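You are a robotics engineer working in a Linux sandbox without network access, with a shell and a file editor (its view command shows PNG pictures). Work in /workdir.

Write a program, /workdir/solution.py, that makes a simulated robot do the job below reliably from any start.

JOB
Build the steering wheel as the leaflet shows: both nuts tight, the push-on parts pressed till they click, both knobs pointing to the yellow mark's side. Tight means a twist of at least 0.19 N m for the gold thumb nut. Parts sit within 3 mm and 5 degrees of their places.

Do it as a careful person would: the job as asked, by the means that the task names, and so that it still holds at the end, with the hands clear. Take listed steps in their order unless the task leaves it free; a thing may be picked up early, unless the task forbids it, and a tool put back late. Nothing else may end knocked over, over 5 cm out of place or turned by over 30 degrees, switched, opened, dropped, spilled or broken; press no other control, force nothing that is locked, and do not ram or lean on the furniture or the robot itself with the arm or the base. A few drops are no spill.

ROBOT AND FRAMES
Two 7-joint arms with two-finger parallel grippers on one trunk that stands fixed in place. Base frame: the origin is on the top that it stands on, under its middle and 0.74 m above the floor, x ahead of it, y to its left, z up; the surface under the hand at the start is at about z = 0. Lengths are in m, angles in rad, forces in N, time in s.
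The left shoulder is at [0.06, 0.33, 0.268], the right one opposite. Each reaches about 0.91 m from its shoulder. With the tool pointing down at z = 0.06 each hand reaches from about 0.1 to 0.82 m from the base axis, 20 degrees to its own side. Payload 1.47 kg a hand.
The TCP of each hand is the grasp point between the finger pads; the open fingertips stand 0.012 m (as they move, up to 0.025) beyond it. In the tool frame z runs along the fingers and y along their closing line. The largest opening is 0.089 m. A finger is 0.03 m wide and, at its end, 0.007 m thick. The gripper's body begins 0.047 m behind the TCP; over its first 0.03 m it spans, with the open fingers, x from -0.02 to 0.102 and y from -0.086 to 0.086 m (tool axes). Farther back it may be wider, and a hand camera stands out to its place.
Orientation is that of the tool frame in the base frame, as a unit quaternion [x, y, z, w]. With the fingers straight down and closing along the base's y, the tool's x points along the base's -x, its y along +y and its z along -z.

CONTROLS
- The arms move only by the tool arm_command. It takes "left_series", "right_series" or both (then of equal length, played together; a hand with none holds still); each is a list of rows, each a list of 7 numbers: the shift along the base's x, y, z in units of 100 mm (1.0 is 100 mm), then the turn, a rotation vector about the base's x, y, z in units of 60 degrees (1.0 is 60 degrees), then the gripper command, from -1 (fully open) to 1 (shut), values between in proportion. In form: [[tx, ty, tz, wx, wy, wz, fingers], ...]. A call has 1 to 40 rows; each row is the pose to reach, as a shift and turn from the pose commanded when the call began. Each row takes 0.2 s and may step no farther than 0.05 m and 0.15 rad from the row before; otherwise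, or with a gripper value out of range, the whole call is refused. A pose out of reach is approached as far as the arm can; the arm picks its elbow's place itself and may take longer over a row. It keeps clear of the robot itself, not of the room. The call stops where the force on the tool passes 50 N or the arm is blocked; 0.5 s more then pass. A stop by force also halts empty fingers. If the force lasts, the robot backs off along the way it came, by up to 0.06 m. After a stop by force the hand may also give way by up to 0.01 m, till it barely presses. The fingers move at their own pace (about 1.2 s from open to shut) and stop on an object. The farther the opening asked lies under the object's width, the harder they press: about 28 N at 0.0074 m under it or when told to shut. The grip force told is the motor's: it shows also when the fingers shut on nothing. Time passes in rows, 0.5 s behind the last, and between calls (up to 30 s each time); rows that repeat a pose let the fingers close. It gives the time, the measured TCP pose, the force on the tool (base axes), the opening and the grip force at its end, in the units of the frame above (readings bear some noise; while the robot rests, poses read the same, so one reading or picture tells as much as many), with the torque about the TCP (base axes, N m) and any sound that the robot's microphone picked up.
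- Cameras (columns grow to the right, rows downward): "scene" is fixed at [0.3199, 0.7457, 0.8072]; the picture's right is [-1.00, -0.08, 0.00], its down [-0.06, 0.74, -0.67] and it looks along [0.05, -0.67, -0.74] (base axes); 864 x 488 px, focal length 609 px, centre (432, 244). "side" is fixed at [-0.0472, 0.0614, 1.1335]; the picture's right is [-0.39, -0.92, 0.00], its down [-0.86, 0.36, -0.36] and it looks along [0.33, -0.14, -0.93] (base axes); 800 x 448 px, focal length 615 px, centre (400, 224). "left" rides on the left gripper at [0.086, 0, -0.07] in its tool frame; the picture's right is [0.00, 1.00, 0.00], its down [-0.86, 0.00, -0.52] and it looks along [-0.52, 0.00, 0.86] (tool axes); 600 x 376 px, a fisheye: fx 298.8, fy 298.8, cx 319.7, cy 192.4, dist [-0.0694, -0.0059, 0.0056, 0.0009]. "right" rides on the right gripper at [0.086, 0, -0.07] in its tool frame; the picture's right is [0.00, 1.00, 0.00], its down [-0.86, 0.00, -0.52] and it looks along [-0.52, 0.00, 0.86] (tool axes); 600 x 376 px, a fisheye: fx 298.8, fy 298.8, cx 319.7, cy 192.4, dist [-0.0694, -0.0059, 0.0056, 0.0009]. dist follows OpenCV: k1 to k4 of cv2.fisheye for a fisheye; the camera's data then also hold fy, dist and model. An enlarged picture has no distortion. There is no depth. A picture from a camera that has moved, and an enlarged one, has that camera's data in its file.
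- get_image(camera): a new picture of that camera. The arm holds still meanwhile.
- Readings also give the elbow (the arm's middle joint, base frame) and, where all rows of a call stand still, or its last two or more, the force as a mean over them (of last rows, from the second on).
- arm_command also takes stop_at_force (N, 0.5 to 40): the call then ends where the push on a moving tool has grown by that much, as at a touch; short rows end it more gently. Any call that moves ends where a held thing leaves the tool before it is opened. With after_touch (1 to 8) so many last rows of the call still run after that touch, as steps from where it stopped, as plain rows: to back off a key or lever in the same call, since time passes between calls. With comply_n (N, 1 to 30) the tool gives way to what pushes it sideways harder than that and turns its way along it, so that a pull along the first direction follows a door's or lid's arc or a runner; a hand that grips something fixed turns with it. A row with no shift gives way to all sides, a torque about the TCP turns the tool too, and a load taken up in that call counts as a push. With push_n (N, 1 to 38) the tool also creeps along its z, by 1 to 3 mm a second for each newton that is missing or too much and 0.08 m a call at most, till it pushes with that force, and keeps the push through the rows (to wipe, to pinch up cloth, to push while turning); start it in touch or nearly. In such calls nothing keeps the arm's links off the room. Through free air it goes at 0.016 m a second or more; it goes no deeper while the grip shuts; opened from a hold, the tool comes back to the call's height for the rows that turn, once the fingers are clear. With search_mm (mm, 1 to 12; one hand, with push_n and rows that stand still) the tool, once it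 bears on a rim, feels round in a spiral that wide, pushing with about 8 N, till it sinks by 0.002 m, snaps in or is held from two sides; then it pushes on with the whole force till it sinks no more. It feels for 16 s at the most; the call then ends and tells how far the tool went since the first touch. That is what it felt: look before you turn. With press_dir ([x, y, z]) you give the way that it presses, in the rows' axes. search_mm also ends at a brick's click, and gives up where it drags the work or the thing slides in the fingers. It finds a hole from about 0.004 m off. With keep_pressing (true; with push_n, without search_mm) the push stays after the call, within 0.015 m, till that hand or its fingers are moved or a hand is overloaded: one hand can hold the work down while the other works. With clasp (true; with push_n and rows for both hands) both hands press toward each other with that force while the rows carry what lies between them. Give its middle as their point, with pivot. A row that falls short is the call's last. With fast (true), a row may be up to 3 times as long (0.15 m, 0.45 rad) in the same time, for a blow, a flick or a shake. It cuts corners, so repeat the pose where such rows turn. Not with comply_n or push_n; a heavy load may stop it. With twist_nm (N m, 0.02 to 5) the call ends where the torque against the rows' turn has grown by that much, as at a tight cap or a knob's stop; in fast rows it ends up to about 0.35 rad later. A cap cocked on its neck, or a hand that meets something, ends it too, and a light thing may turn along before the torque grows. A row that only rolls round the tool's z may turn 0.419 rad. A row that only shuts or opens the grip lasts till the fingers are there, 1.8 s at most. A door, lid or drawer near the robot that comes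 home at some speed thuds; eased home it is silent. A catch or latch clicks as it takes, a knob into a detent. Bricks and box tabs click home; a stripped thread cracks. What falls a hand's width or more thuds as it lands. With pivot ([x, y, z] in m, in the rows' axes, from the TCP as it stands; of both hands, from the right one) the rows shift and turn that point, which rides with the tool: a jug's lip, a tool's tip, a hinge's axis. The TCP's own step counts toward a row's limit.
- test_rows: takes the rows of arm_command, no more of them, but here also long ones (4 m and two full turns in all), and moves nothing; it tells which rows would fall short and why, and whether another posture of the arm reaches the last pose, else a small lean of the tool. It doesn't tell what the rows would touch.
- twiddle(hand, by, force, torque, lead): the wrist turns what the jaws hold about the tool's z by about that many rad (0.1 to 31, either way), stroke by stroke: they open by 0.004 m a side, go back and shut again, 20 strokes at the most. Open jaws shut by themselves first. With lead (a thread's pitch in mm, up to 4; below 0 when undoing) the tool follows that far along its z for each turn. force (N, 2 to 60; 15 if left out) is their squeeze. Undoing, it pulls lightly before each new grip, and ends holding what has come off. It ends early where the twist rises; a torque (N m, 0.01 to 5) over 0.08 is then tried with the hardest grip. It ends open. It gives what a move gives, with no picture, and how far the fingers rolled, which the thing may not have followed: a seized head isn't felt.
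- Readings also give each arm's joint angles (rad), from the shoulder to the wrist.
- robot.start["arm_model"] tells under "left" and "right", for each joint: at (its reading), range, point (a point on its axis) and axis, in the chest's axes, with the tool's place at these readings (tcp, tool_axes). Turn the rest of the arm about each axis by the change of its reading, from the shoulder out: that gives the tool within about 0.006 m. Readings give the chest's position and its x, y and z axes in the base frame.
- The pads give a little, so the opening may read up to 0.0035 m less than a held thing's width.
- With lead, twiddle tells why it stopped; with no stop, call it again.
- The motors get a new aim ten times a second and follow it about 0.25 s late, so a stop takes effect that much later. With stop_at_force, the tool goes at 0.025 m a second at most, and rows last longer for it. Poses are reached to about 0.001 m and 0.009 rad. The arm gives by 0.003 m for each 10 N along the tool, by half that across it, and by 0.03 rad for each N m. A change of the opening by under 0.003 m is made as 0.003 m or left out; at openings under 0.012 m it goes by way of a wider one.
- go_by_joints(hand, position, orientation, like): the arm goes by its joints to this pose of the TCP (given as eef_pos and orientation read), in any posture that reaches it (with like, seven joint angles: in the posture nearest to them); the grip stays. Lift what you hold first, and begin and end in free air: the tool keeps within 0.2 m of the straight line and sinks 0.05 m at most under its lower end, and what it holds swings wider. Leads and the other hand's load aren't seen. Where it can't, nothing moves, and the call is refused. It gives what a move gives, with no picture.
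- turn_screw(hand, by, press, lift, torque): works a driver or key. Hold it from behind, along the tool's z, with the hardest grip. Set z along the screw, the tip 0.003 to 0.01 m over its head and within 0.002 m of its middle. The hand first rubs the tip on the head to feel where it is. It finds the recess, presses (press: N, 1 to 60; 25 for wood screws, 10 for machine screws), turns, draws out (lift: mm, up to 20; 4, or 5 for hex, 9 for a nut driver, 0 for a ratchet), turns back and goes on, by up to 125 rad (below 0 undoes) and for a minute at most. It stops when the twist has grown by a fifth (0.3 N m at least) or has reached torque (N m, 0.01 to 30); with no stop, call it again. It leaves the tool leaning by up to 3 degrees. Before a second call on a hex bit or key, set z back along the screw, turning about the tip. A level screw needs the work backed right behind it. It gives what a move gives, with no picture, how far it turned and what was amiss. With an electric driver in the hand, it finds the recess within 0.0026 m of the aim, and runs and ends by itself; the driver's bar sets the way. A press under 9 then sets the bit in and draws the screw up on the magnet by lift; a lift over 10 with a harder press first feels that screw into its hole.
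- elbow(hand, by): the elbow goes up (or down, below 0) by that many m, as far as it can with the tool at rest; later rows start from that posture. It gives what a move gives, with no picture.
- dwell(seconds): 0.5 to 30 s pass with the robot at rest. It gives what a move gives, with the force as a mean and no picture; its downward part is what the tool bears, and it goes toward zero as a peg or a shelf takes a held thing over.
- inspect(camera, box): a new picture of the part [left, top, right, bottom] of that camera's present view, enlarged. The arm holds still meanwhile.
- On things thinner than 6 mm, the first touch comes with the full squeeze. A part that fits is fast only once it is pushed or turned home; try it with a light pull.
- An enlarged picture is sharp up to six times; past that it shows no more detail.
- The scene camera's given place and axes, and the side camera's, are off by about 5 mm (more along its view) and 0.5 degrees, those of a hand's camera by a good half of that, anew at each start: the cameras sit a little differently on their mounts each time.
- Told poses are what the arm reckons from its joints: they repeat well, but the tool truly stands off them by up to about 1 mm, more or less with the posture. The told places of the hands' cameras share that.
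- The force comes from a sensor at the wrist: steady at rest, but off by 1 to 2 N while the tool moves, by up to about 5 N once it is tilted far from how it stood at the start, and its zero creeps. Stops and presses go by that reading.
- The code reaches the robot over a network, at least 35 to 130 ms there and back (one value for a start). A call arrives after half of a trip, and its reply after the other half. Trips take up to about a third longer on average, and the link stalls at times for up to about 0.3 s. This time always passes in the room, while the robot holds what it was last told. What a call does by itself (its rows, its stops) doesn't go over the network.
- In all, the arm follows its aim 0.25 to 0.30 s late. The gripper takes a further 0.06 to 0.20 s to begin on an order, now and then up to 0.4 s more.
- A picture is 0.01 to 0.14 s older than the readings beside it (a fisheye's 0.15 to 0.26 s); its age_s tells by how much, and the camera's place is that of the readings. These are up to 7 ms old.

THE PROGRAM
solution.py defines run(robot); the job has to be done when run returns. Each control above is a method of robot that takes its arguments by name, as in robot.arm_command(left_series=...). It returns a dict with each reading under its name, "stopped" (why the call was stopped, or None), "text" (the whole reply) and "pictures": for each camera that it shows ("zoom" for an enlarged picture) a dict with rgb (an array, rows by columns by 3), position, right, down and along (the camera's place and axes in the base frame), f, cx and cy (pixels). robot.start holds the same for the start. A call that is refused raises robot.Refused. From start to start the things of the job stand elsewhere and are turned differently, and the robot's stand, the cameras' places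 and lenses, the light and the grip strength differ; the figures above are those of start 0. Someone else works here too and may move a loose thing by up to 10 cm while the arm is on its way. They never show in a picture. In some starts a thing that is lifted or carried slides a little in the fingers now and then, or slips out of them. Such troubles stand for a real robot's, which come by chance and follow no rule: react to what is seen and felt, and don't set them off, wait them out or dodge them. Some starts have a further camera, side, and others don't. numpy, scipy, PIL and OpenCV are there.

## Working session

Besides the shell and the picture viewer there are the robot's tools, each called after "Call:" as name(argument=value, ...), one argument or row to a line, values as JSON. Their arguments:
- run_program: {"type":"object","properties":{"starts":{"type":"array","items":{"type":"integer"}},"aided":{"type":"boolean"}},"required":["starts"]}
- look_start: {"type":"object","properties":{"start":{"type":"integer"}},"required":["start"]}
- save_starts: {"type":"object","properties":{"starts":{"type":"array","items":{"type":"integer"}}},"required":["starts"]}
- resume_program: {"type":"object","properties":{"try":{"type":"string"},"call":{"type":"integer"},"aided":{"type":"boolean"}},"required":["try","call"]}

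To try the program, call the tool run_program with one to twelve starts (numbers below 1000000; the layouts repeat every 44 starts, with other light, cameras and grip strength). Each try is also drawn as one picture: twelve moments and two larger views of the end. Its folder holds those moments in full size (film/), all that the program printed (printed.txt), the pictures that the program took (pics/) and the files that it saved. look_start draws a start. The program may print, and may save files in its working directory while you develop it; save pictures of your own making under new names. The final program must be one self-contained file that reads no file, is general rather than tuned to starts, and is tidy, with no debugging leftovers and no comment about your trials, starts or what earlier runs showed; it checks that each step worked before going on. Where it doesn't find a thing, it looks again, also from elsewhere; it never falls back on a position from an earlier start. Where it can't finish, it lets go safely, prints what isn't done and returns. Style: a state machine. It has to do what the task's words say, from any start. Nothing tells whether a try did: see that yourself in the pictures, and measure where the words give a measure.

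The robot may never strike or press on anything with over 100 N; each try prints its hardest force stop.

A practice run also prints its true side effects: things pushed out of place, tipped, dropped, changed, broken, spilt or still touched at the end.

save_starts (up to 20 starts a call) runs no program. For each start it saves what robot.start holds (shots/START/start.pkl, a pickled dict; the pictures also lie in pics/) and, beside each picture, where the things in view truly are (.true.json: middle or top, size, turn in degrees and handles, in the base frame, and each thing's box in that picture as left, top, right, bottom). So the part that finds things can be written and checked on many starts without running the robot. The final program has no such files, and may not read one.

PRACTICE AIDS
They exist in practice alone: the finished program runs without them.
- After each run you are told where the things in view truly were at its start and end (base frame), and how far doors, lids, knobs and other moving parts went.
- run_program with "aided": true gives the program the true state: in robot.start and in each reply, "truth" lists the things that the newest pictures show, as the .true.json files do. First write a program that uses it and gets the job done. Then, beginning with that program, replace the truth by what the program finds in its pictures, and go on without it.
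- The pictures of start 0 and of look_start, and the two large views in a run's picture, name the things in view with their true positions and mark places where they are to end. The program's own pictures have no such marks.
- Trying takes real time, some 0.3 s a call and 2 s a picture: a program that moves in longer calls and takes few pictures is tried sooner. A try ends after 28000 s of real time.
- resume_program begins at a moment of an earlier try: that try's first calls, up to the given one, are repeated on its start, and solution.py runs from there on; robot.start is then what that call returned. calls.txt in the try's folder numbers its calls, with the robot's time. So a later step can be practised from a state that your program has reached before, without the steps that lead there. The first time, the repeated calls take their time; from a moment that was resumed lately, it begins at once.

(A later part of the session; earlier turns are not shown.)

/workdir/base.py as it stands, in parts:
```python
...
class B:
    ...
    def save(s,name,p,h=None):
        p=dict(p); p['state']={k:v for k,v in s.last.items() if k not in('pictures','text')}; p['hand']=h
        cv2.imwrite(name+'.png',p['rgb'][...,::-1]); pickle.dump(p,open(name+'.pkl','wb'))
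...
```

View /workdir/v/m38.png

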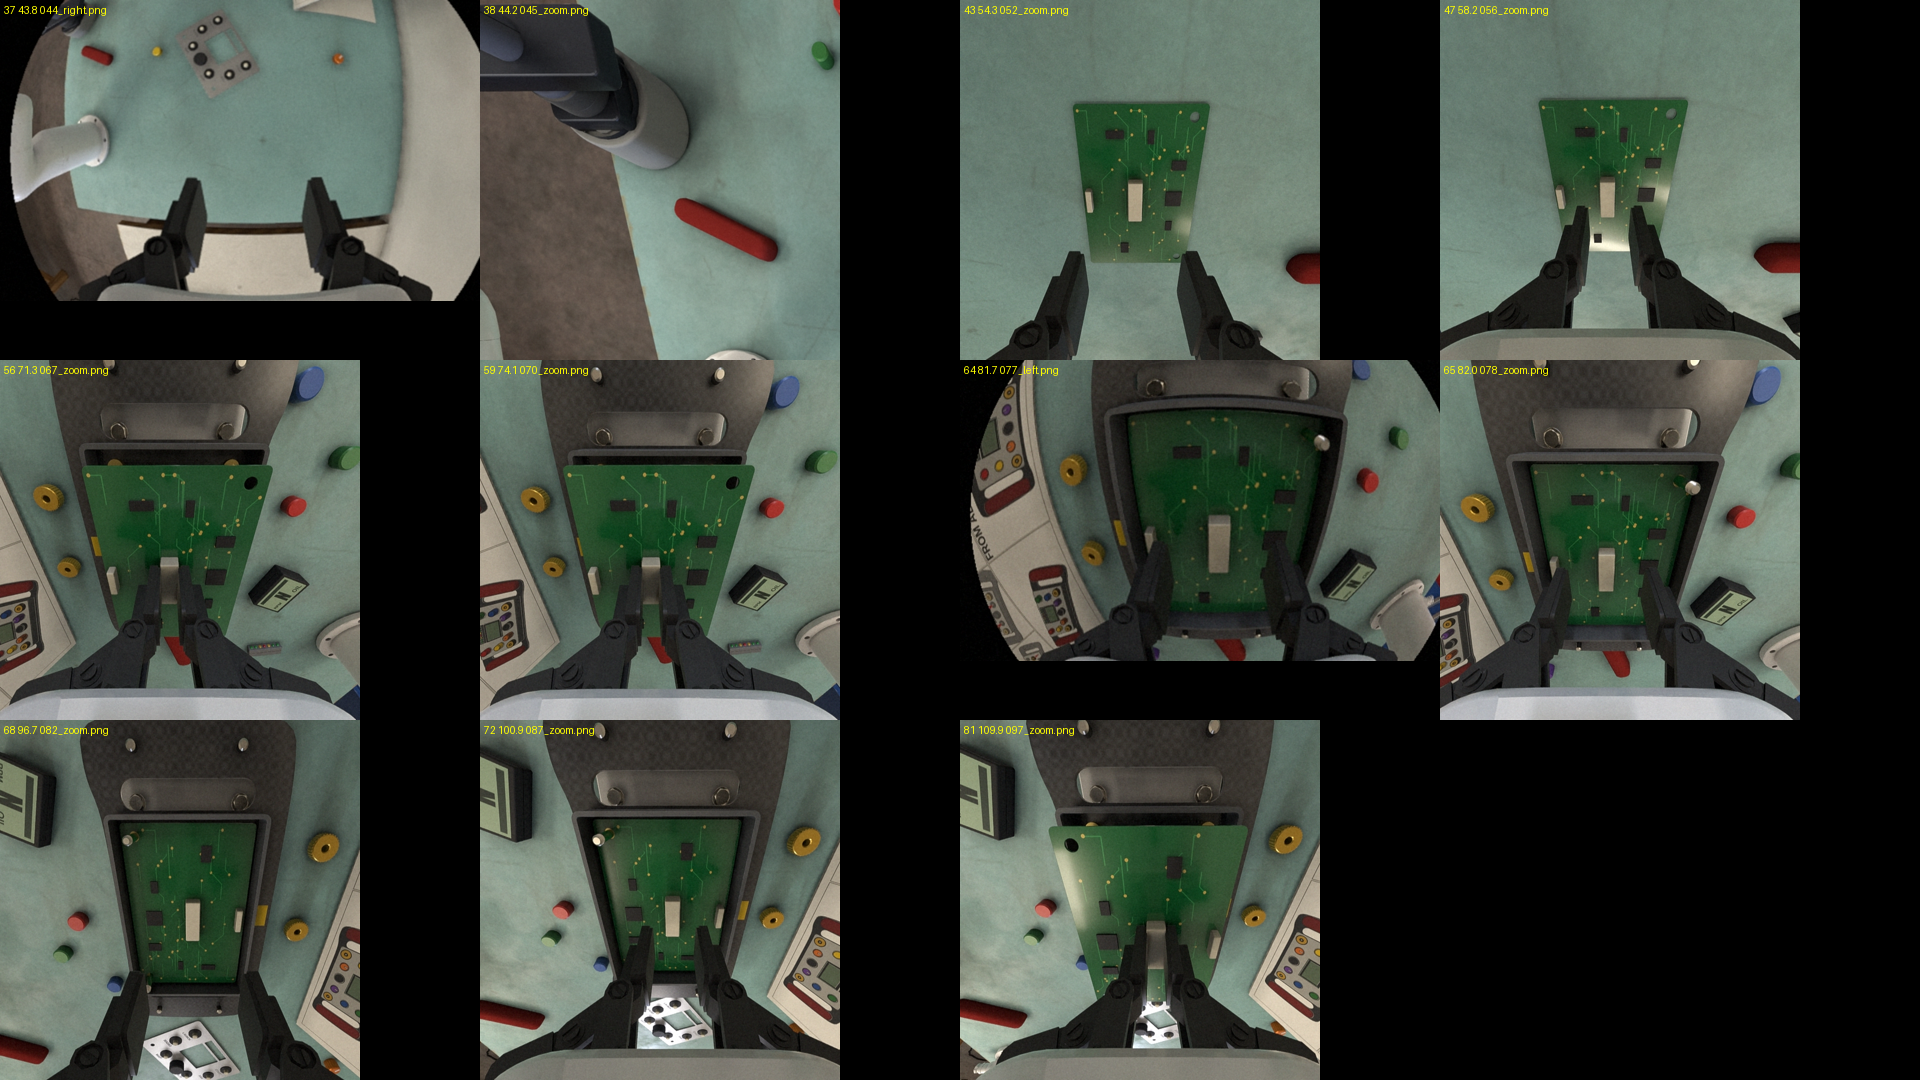

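View /workdir/v/m42.png

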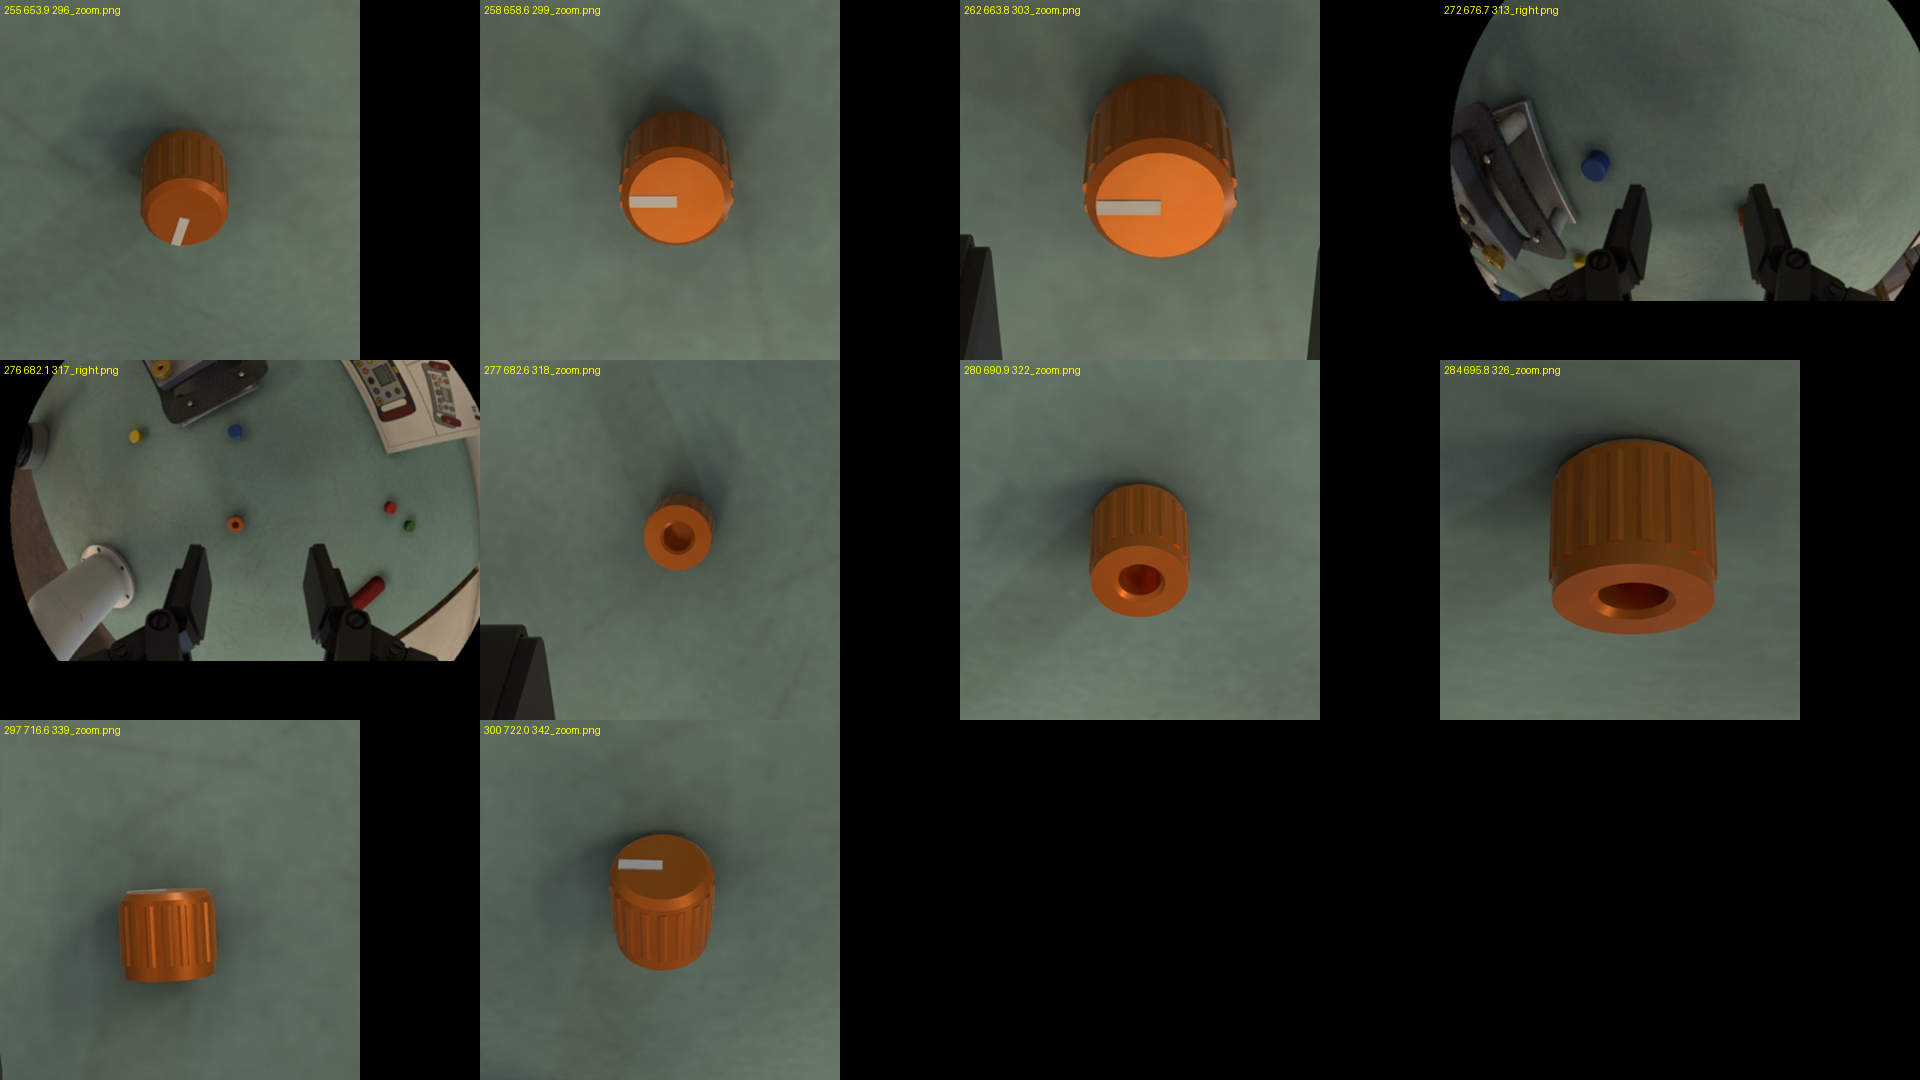

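View /workdir/v/m34.png

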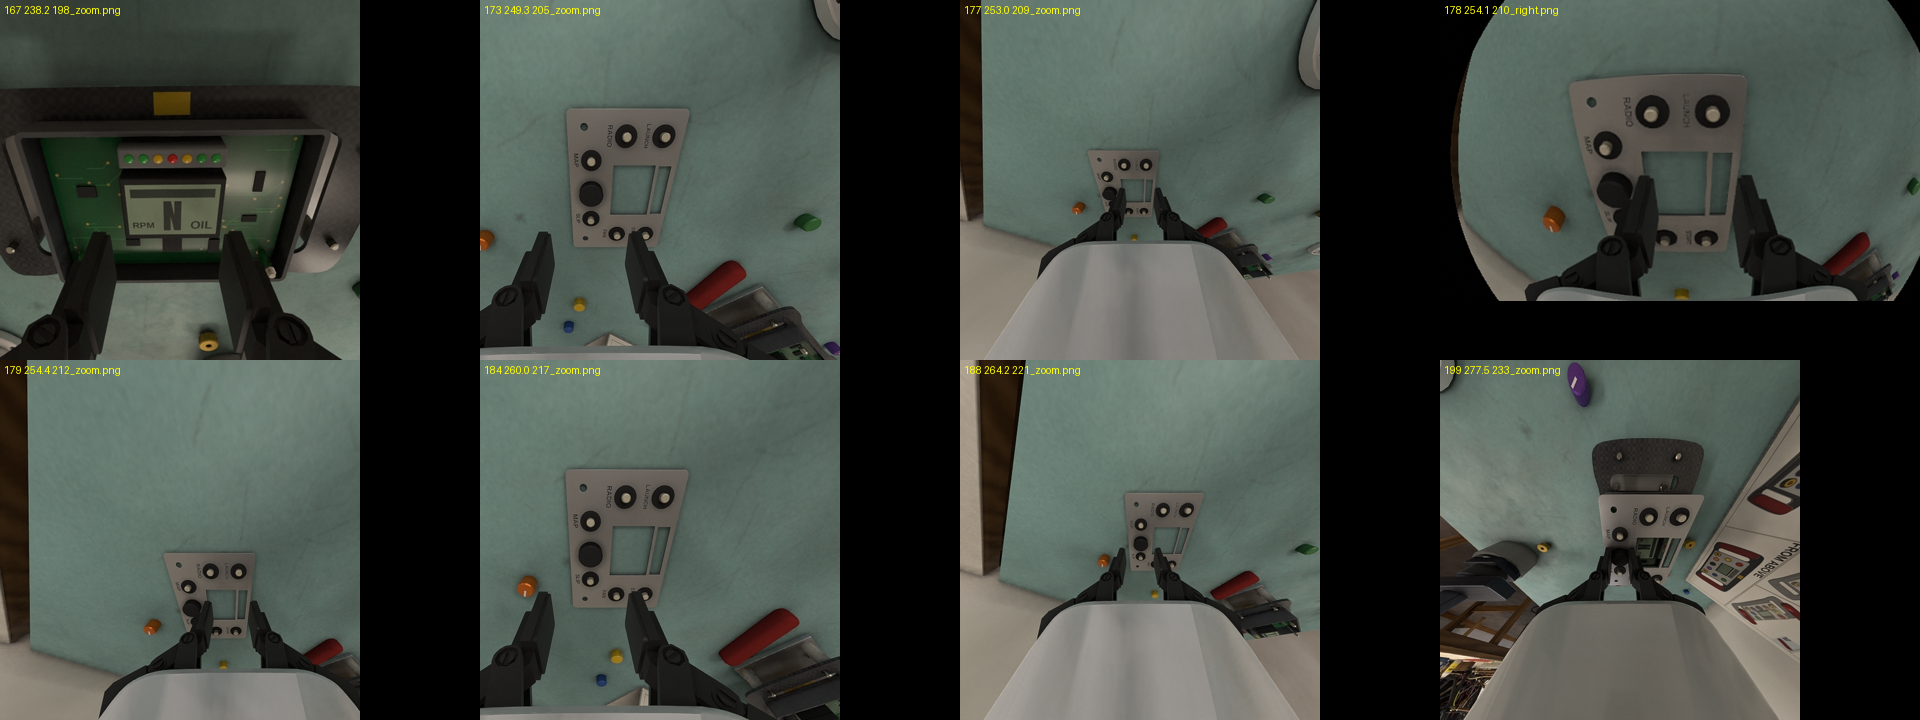

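View /workdir/v/m40.png

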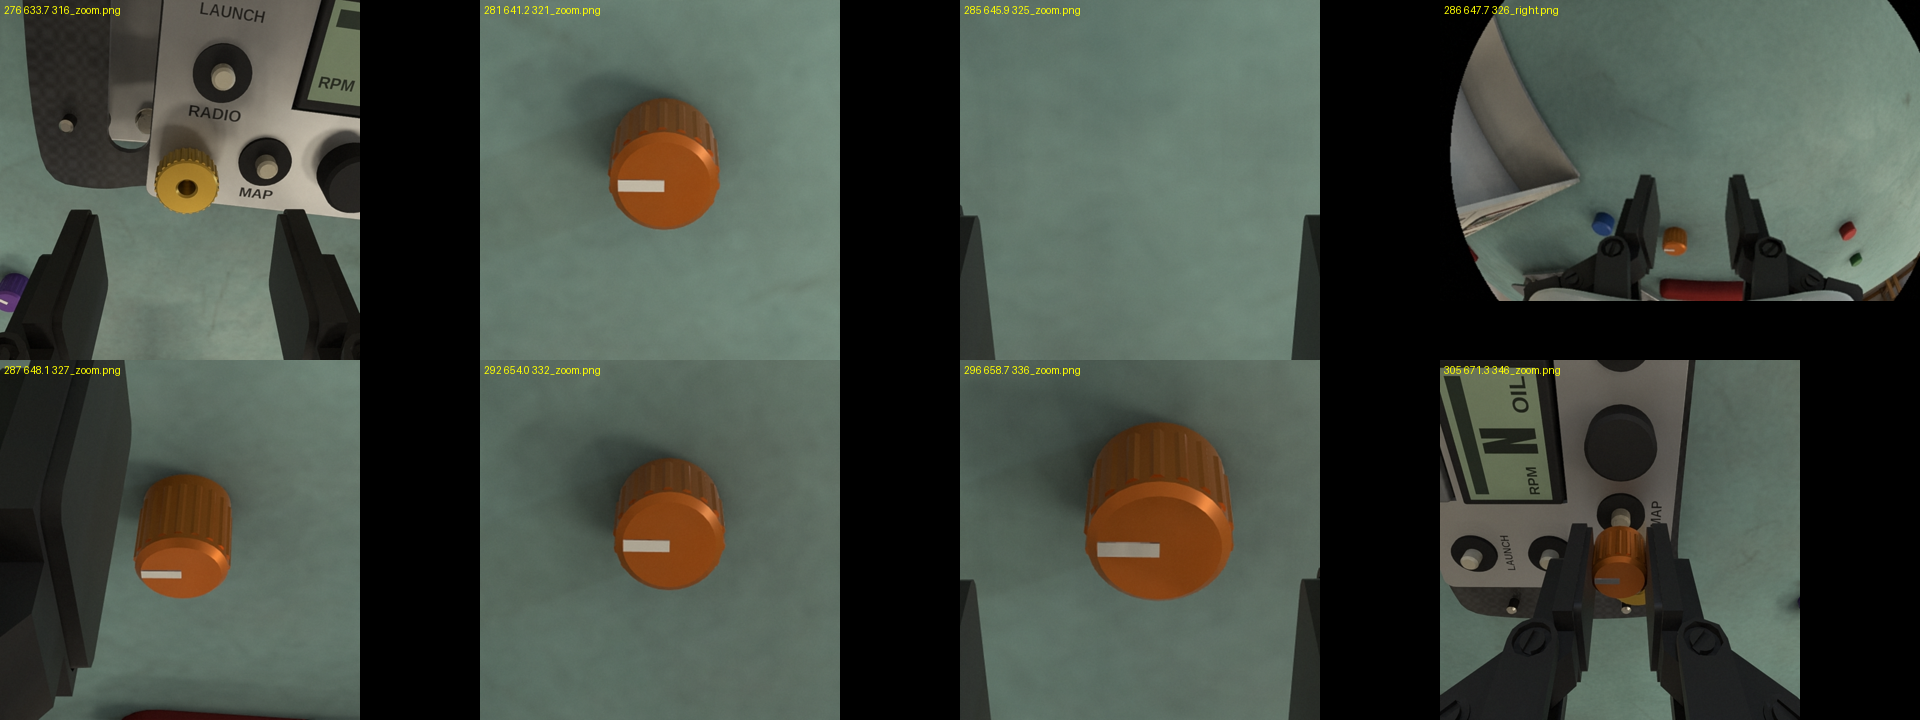

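```bash
cd /workdir; for s in 34 35 36 37 38 39 40 41 42 43; do echo "$s calls $(wc -l < runs/041_start$s/calls.txt) end $(tail -1 runs/041_start$s/calls.txt) twiddles $(grep -c twiddle runs/041_start$s/calls.txt) get_image $(grep get_image runs/041_start$s/calls.txt | awk '{printf "%s ",$1}') inspects $(grep -c inspect runs/041_start$s/calls.txt)"; done
cat > /tmp/mont2.py <<'E'
import sys,os,glob
from PIL import Image, ImageDraw
run,out,a0,a1=sys.argv[1],sys.argv[2],int(sys.argv[3]),int(sys.argv[4])
calls=[l.split() for l in open(f'{run}/calls.txt')]
pc=[c for c in calls if c and c[-1] in('inspect','get_image')]
pics=[p for p in sorted(glob.glob(f'{run}/pics/*.png'),key=lambda p:int(os.path.basename(p).split('_')[0])) if not os.path.basename(p).startswith('000')]
print(len(pc),len(pics))
sel=[(c,p) for c,p in zip(pc,pics) if a0<=int(c[0])<=a1]
W=H=170; n=12
im=Image.new('RGB',(W*n,H*((len(sel)+n-1)//n)))
for i,(c,p) in enumerate(sel):
    a=Image.open(p).convert('RGB'); a.thumbnail((W,H))
    ImageDraw.Draw(a).text((3,3),f'{c[0]} {c[1]}',fill=(255,255,0))
    im.paste(a,((i%n)*W,(i//n)*H))
im.save(out)
E
python3 /tmp/mont2.py runs/041_start35 v/m35.png 36 9999
```

```text
34 calls 609 end 609 1117.8 s go_by_joints twiddles 4 get_image 7 23 24 30 178  inspects 108
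35 calls 782 end 782 1454.7 s go_by_joints twiddles 4 get_image 7 28 40 49 52 55  inspects 154
36 calls 557 end 557 1016.1 s go_by_joints twiddles 4 get_image 7 17 18 28  inspects 97
37 calls 580 end 580 1080.8 s go_by_joints twiddles 4 get_image 7 15 18 27 33 36  inspects 103
38 calls 615 end 615 1152.6 s go_by_joints twiddles 4 get_image 7 22 23 27 32 37 64  inspects 109
39 calls 622 end 622 1136.9 s go_by_joints twiddles 5 get_image 7 24 27 34 38  inspects 115
40 calls 581 end 581 1045.9 s arm_command twiddles 4 get_image 7 18 19 29 33 37 41 286  inspects 105
41 calls 599 end 599 1126.0 s go_by_joints twiddles 4 get_image 7 16 17 27  inspects 104
42 calls 610 end 610 1171.4 s go_by_joints twiddles 4 get_image 7 12 13 25 32 35 272 276  inspects 105
43 calls 603 end 603 1089.6 s go_by_joints twiddles 5 get_image 7 8 20 22 27 36  inspects 106
160 160
```

View /workdir/v/m35.png

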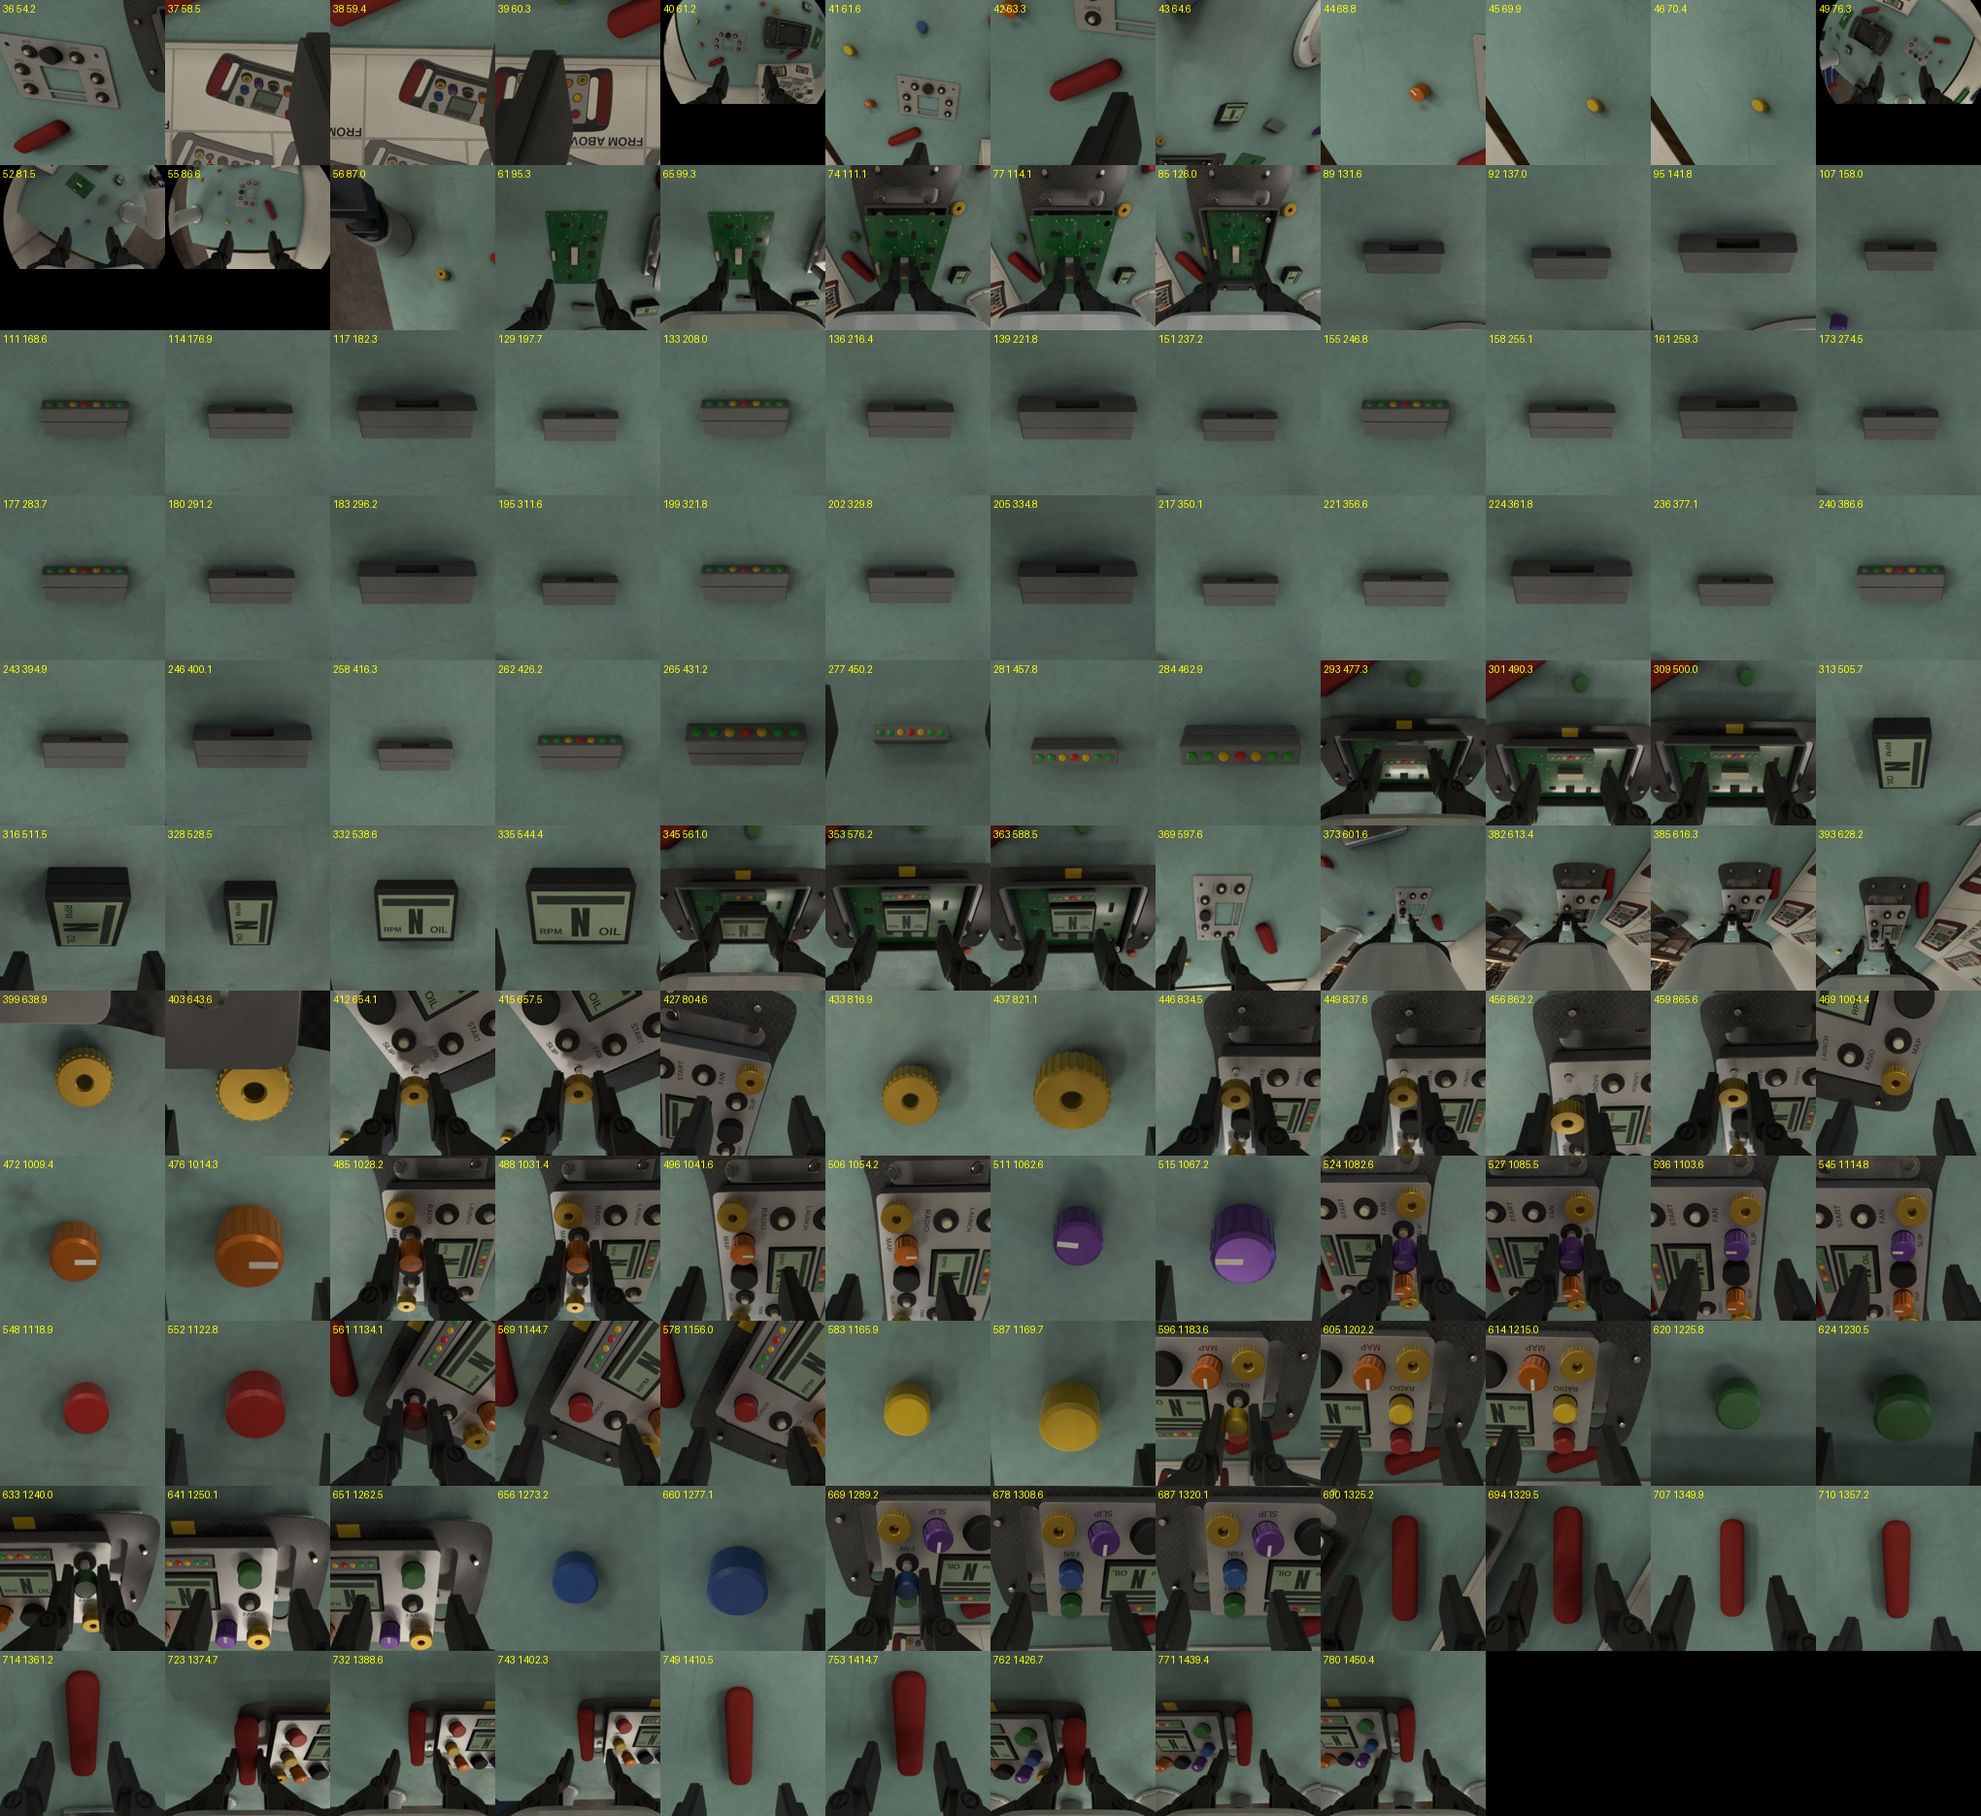

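```bash
cd /workdir; ls; ls src; wc -l src/*; cat build* 2>/dev/null | head -40; grep -n "^def \|^class \|    def " solution.py
```

```text
b_inh.py
b_inh2.py
b_inh3.py
b_rec.py
ba.py
base.py
build.sh
c_fing.py
c_parts.py
c_parts2.py
c_top.py
c_wheel.py
c_z.py
delta_l.pkl
delta_r.pkl
dev.py
e1.py
e2.py
e3.py
e4.py
e5.py
e6.py
ed.py
heights.py
ih.py
inh.pkl
ins.py
kin.py
knobs.py
leaf.py
leafmoves.py
leafviews.pkl
lg.sh
lib0.py
m_col.py
m_face.py
m_grip.py
m_small.py
m_wheel.py
mk.sh
mont.py
nuts.py
o1.txt
o2.txt
odd.sh
pics
rect.py
rp.py
runs
seq.py
shots
solution.py
solution_v1.py
src
src_bak1
src_bak2
src_bak3
src_bak4
src_bak5
start0
t_22.py
t_74.py
t_77.py
t_77b.py
t_a.py
t_cal.py
t_col.py
t_draw.py
t_edge.py
t_find.py
t_fp.py
t_gully.py
t_hand.py
t_held.py
t_held2.py
t_hue.py
t_inh.py
t_leads.py
t_leaf.py
t_leaf2.py
t_leaf3.py
t_onwheel.py
t_plan.py
t_probe.py
t_prop.py
t_prop2.py
t_ptr.py
t_rel.py
t_route.py
t_scale.py
t_seat.py
t_self.py
t_self2.py
t_size.py
t_table.py
t_wall.py
v
verify.py
wheel_fit.pkl
x
10_geometry.py
20_models.py
25_parts.py
28_kinds.py
30_vision.py
40_finding.py
50_arm.py
55_world.py
60_planner.py
65_scout.py
70_job.py
90_dev.py
    97 src/10_geometry.py
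   143 src/20_models.py
    90 src/25_parts.py
    68 src/28_kinds.py
   222 src/30_vision.py
   227 src/40_finding.py
   236 src/50_arm.py
    87 src/55_world.py
   405 src/60_planner.py
   189 src/65_scout.py
   360 src/70_job.py
   124 src/90_dev.py
  2248 total
#!/bin/bash
# build.sh final | dev [extra.py]
cd /workdir
if [ "$1" = final ]; then cat src/[1-8]*.py > solution.py; else cat src/[1-9]*.py $2 > solution.py; fi
python3 -c "import solution" && wc -l solution.py
26:def rot(vector):
30:def rotvec(matrix):
34:def make_pose(place=(0, 0, 0), axes=np.eye(3)):
40:def moved(pose, shift=(0, 0, 0), turn=(0, 0, 0), pivot=None):
46:def at_height(pose, z):
50:def apply(pose, points):
54:def inverse(pose):
58:def between(first, last, share):
62:def tool_axes(yaw, lean=0.0):
67:def tool_angles(pose):
73:def heading(vector):
77:def wrap(angle, period=2 * np.pi):
81:def norm(vectors):
85:def unit(vector):
89:def apart(first, second):
94:def angle_between(first, last):
103:class Solid:
107:    def __init__(self, look, corners, radius=0.0, facing=0, weight=1.0):
114:def ring(x, y, length, width, z, radius):
121:def block(look, x, y, length, width, foot, top, radius=0.0, bevel=0.0, **more):
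127:def drum(look, x, y, radius, foot, top, **more):
131:def mark(look, x, y, length, width, z, radius=0.0, facing=1, **more):
135:def spot(look, x, y, radius, z, **more):
139:class Model:
140:    def __init__(self, *solids):
152:    def skin(self):
165:    def resting(self, axes, place):
171:def corner_distance(u, v):
177:class Body:
183:    def middle(self):
187:    def tilt(self):
191:    def footing(self):
196:    def raised(self):
200:    def at(self, pose):
203:    def moved(self, shift=(0, 0, 0), turn=(0, 0, 0)):
206:    def padded(self, margin):
212:    def distance(self, points, chosen=slice(None)):
219:    def clearance(self, balls):
230:    def cuts(self, eye, points):
296:def cap_model(colour):
300:def knob_model(colour):
305:def fingertip(gap):
310:def hand_model(gap):
316:def opened_hand(inner):
334:class Pinch:
345:class Kind:
366:def cap_kind(colour, tint, seat):
371:def knob_kind(colour, tint, seat):
412:def logs(rgb):
416:def sample(image, pixels):
422:class View:
425:    def __init__(self, picture, shift=0.0, blockers=(), table_hue=None):
436:    def carried(self, motion):
443:    def softened(self, width):
448:    def project(self, points):
457:    def shows(self, pixels, border=4):
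461:    def scale(self, point):
466:    def silhouette(self, bodies, margin=0.0):
479:    def hidden(self, points, bodies=()):
488:class Edges:
496:def outline(view, body, others=(), spacing=5.0, most=120):
530:def contrast(drop, looks):
535:def scan(view, body, reach, step, yaws, others=()):
555:def trace(view, edges, reach):
571:class Match:
578:    def holds(self, support=0.6, share=0.4):
582:def strongest(matches):
586:def foremost(matches):
595:def fit(view, body, spread, reach, others=(), axes=np.eye(3)):
630:def doubts(level, height, tilt, turn):
635:def tints(rgb):
640:def blur(cells, width):
647:class Plan:
650:    def __init__(self, view, height=6 * MM, covered=()):
676:    def leads(self, tint, blob, span, known=(), count=3):
697:def hue_fits(view, kind, body):
707:def settle(view, body, reach, turn, others, spread):
716:def pinpoint(view, body, others):
727:def locate(view, body, reach, turn, others):
734:def in_fingers(view, held, axes):
747:def end_face(view, body, height):
755:def pointing(view, knob):
766:def right_way_round(view, kind, match):
778:def turned_like(kind, body, other):
787:def has_heading(kind, body):
792:def leans(body):
797:def rests(view, kind, place, reach, others):
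803:def landed(view, match, supports):
818:def mistaken(view, body, known):
827:def askew(view, matches, supports):
837:def recognise(view, kind, place, reach, others, believed=None):
855:class Dropped(Exception):
859:class Blocked(Exception):
863:class Chain:
866:    def __init__(self, start, side, tool):
873:    def frames(self, joints):
883:    def solve(self, pose, seed=None):
902:    def leeway(self, joints):
907:    def balls(self, joints, whole=False):
920:class Arm:
923:    def __init__(self, robot, readings, side):
932:    def pose(self):
937:    def gap(self):
941:    def joints(self):
945:    def hand(self):
949:    def held(self):
953:    def call(self, control, **arguments):
960:    def rows(self, poses):
966:    def reaches(self, poses):
969:    def conclude(self, reply, goal, by_feel=False):
978:    def command(self, poses, **feel):
983:    def follow(self, poses, step=BRISK, **feel):
996:    def move(self, pose, step=BRISK):
1000:    def rise(self, height, step=CAREFUL):
1003:    def touch(self, pose, force=3, step=CREEP):
1007:    def push(self, force, slant=0.0, **feel):
1012:    def shove(self, height, count=1):
1017:    def withdraw(self, height):
1022:    def tug(self):
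1030:    def grip(self, opening):
1035:    def release(self, spare=6 * MM):
1039:    def swing(self, joints):
1046:    def twiddle(self, **arguments):
1052:    def view(self, picture):
1055:    def come_to_rest(self):
1060:    def look(self):
1064:    def zoom(self, point, radius):
1073:    def calibrate(self):
1087:class Part:
1095:def hand_balls(millimetres, padding):
1101:def placed(balls, pose):
1105:class World:
1106:    def __init__(self):
1112:    def seat_pose(self, kind, seat, turn=0.0):
1115:    def at_seat(self, part, seat):
1120:    def place_wheel(self, pose):
1124:    def table_frame(self):
1128:    def carrier(self, kind):
1135:    def fixtures(self):
1138:    def missing(self, kind):
1141:    def assembly(self):
1145:    def bodies(self, without=None):
1150:    def obstacles(self, without=None):
1153:    def add_table(self, bare):
1165:    def on_table(self, points, margin=0.0):
1185:class Grasp:
1196:def grip_pose(pinch, closing, swing, slide, depth):
1202:def closings(part):
1211:def fit_pad(kind, closing, swing, floors):
1230:def endings(kind, level, lies):
1244:def leaning_grips(part):
1265:def moving_grips(part):
1283:def crowding(room):
1288:class Station:
1295:class Planner:
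1296:    def __init__(self, world, arms):
1299:    def other(self, arm):
1303:    def arm_body(arm, joints, margin=0.0):
1307:    def parking(self, arm):
1316:    def surroundings(self, part):
1323:    def way_up(self, pose, height):
1330:    def station(self, arm, pose, openings, obstacles):
1356:    def pickup(self, arm, part, grip, width, obstacles):
1366:    def mounting(self, part, seat, obstacles, arms):
1393:    def shifting(self, part, seat, obstacles, arms, grips, foresight):
1411:    def workable(self, part, seat, obstacles, arm, foresight):
1420:    def fallen(kind, body):
1431:    def putting_back(self, arm, part):
1437:    def landings(self, arm, part, grip, width, lean, obstacles):
1457:    def best(self, part, seat):
1466:    def next_move(self, part, seat):
1477:    def in_transit(self, arm, part, berth):
1488:    def is_free(arm, joints, margin, balls, obstacles, lift=0.0):
1495:    def has_room(self, arm, pose):
1501:    def sweep(first, last):
1508:    def drawn_in(arm, pose):
1514:    def travel(self, arm, goal, part=None):
1530:    def routes(self, arm, goal, part):
1546:    def stages(self, arm, first, last):
1554:    def low_route(self, arm, goal, part):
1583:def shows_mark(view, wheel):
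1591:class Scout:
1594:    def __init__(self, world, planner):
1598:    def start_over(self):
1603:    def unready(self):
1607:    def knows_room(self):
1610:    def knows_all(self):
1613:    def search(self, done, weights, most, arms=(), focus=None):
1629:    def seek(self, kind, done, arm, last_seen):
1639:    def viewpoints(self, arm):
1648:    def lookouts(self, arm, focus):
1655:    def in_sight(self, arm, pose):
1662:    def go_and_see(self, weights, focus):
1677:    def examine(self, arm):
1695:    def find_wheel(self, arm, plan):
1704:    def find_leaflet(self, view):
1711:    def find_parts(self, arm, plan):
1728:    def find_on_wheel(self, arm, kind):
1740:    def credible(self, view, kind, match, support, share):
1747:    def take_note(self, view, kind, match):
1773:class State(enum.Enum):
1778:class Job:
1781:    def __init__(self, robot):
1791:    def run(self):
1806:    def kind(self):
1811:    def survey(self):
1822:    def choose(self):
1838:    def find(self):
1850:    def lose(self):
1857:    def look_closely(self, reach):
1868:    def plan(self):
1877:    def approach(self):
1896:    def grasp(self):
1918:    def bring(self, goal):
1926:    def set_down(self):
1940:    def seated(self):
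1943:    def goal(self, height=0.0):
1947:    def height_left(self):
1950:    def over_rim(self):
1953:    def carry(self):
1957:    def look_at_seat(self, hider):
1968:    def align(self):
1986:    def insert(self):
2008:    def fasten(self):
2014:    def let_go(self):
2019:    def screw(self):
2035:    def check(self):
2056:    def press(self):
2073:    def turn(self):
2086:    def dropped(self):
2092:    def blocked(self):
2108:    def finish(self):
2123:def run(robot):
```

```bash
cd /workdir; sed -n 85,290p runs/041_start35/calls.txt | awk '{printf "%s:%s:%s  ", $1,$2,$4} END{print ""}'; ls runs | tail -30
```

```text
85:126.0:inspect  86:129.2:go_by_joints  87:130.4:arm_command  88:131.5:dwell  89:131.6:inspect  90:135.8:arm_command  91:136.9:dwell  92:137.0:inspect  93:140.6:arm_command  94:141.7:dwell  95:141.8:inspect  96:143.1:test_rows  97:143.9:arm_command  98:146.0:arm_command  99:147.9:arm_command  100:149.2:arm_command  101:149.3:test_rows  102:151.8:arm_command  103:154.2:arm_command  104:155.4:arm_command  105:156.8:arm_command  106:157.9:dwell  107:158.0:inspect  108:166.1:go_by_joints  109:167.4:arm_command  110:168.5:dwell  111:168.6:inspect  112:175.7:go_by_joints  113:176.8:dwell  114:176.9:inspect  115:181.1:arm_command  116:182.2:dwell  117:182.3:inspect  118:184.0:test_rows  119:184.8:arm_command  120:186.9:arm_command  121:188.8:arm_command  122:190.0:arm_command  123:190.1:test_rows  124:191.6:arm_command  125:194.1:arm_command  126:195.1:arm_command  127:196.5:arm_command  128:197.6:dwell  129:197.7:inspect  130:205.4:go_by_joints  131:206.8:arm_command  132:207.9:dwell  133:208.0:inspect  134:215.2:go_by_joints  135:216.3:dwell  136:216.4:inspect  137:220.6:arm_command  138:221.7:dwell  139:221.8:inspect  140:223.2:test_rows  141:224.1:arm_command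  142:226.1:arm_command  143:228.1:arm_command  144:229.3:arm_command  145:229.4:test_rows  146:230.8:arm_command  147:233.4:arm_command  148:234.6:arm_command  149:236.0:arm_command  150:237.1:dwell  151:237.2:inspect  152:244.2:go_by_joints  153:245.6:arm_command  154:246.7:dwell  155:246.8:inspect  156:253.9:go_by_joints  157:255.0:dwell  158:255.1:inspect  159:258.1:arm_command  160:259.2:dwell  161:259.3:inspect  162:260.7:test_rows  163:261.5:arm_command  164:263.5:arm_command  165:265.5:arm_command  166:266.7:arm_command  167:266.8:test_rows  168:268.2:arm_command  169:270.7:arm_command  170:271.9:arm_command  171:273.3:arm_command  172:274.4:dwell  173:274.5:inspect  174:281.2:go_by_joints  175:282.5:arm_command  176:283.6:dwell  177:283.7:inspect  178:290.1:go_by_joints  179:291.1:dwell  180:291.2:inspect  181:295.0:arm_command  182:296.1:dwell  183:296.2:inspect  184:297.9:test_rows  185:298.8:arm_command  186:300.8:arm_command  187:302.7:arm_command  188:303.9:arm_command  189:304.1:test_rows  190:305.5:arm_command  191:307.8:arm_command  192:309.0:arm_command  193:310.4:arm_command  194:311.5:dwell  195:311.6:inspect  196:319.8:go_by_joints  197:320.6:arm_command  198:321.7:dwell  199:321.8:inspect  200:328.6:go_by_joints  201:329.7:dwell  202:329.8:inspect  203:333.6:arm_command  204:334.7:dwell  205:334.8:inspect  206:336.4:test_rows  207:337.2:arm_command  208:339.3:arm_command  209:341.2:arm_command  210:342.4:arm_command  211:342.5:test_rows  212:343.9:arm_command  213:346.3:arm_command  214:347.5:arm_command  215:348.9:arm_command  216:350.0:dwell  217:350.1:inspect  218:354.0:arm_command  219:355.4:arm_command  220:356.5:dwell  221:356.6:inspect  222:360.6:arm_command  223:361.7:dwell  224:361.8:inspect  225:363.5:test_rows  226:364.3:arm_command  227:366.3:arm_command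  228:368.2:arm_command  229:369.4:arm_command  230:369.6:test_rows  231:371.0:arm_command  232:373.3:arm_command  233:374.5:arm_command  234:375.9:arm_command  235:377.0:dwell  236:377.1:inspect  237:384.0:go_by_joints  238:385.4:arm_command  239:386.5:dwell  240:386.6:inspect  241:393.7:go_by_joints  242:394.8:dwell  243:394.9:inspect  244:398.9:arm_command  245:400.0:dwell  246:400.1:inspect  247:401.9:test_rows  248:402.7:arm_command  249:404.7:arm_command  250:406.5:arm_command  251:407.7:arm_command  252:407.9:test_rows  253:410.1:arm_command  254:412.5:arm_command  255:413.7:arm_command  256:415.1:arm_command  257:416.2:dwell  258:416.3:inspect  259:423.7:go_by_joints  260:425.1:arm_command  261:426.2:dwell  262:426.2:inspect  263:430.0:arm_command  264:431.1:dwell  265:431.2:inspect  266:432.9:test_rows  267:433.7:arm_command  268:435.7:arm_command  269:437.6:arm_command  270:438.9:arm_command  271:439.0:test_rows  272:444.0:arm_command  273:446.3:arm_command  274:447.5:arm_command  275:449.1:arm_command  276:450.2:dwell  277:450.2:inspect  278:455.3:go_by_joints  279:456.6:arm_command  280:457.7:dwell  281:457.8:inspect  282:461.7:arm_command  283:462.8:dwell  284:462.9:inspect  285:464.3:test_rows  286:465.3:arm_command  287:467.3:arm_command  288:469.3:arm_command  289:470.5:arm_command  290:470.7:test_rows  
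037_start69
037_start74
038_start20
038_start25
038_start48
038_start52
038_start65
038_start75
038_start76
038_start77
039_start44
039_start45
039_start46
039_start47
039_start51
039_start53
039_start54
039_start57
039_start77
040_start44
041_start34
041_start35
041_start36
041_start37
041_start38
041_start39
041_start40
041_start41
041_start42
041_start43
```

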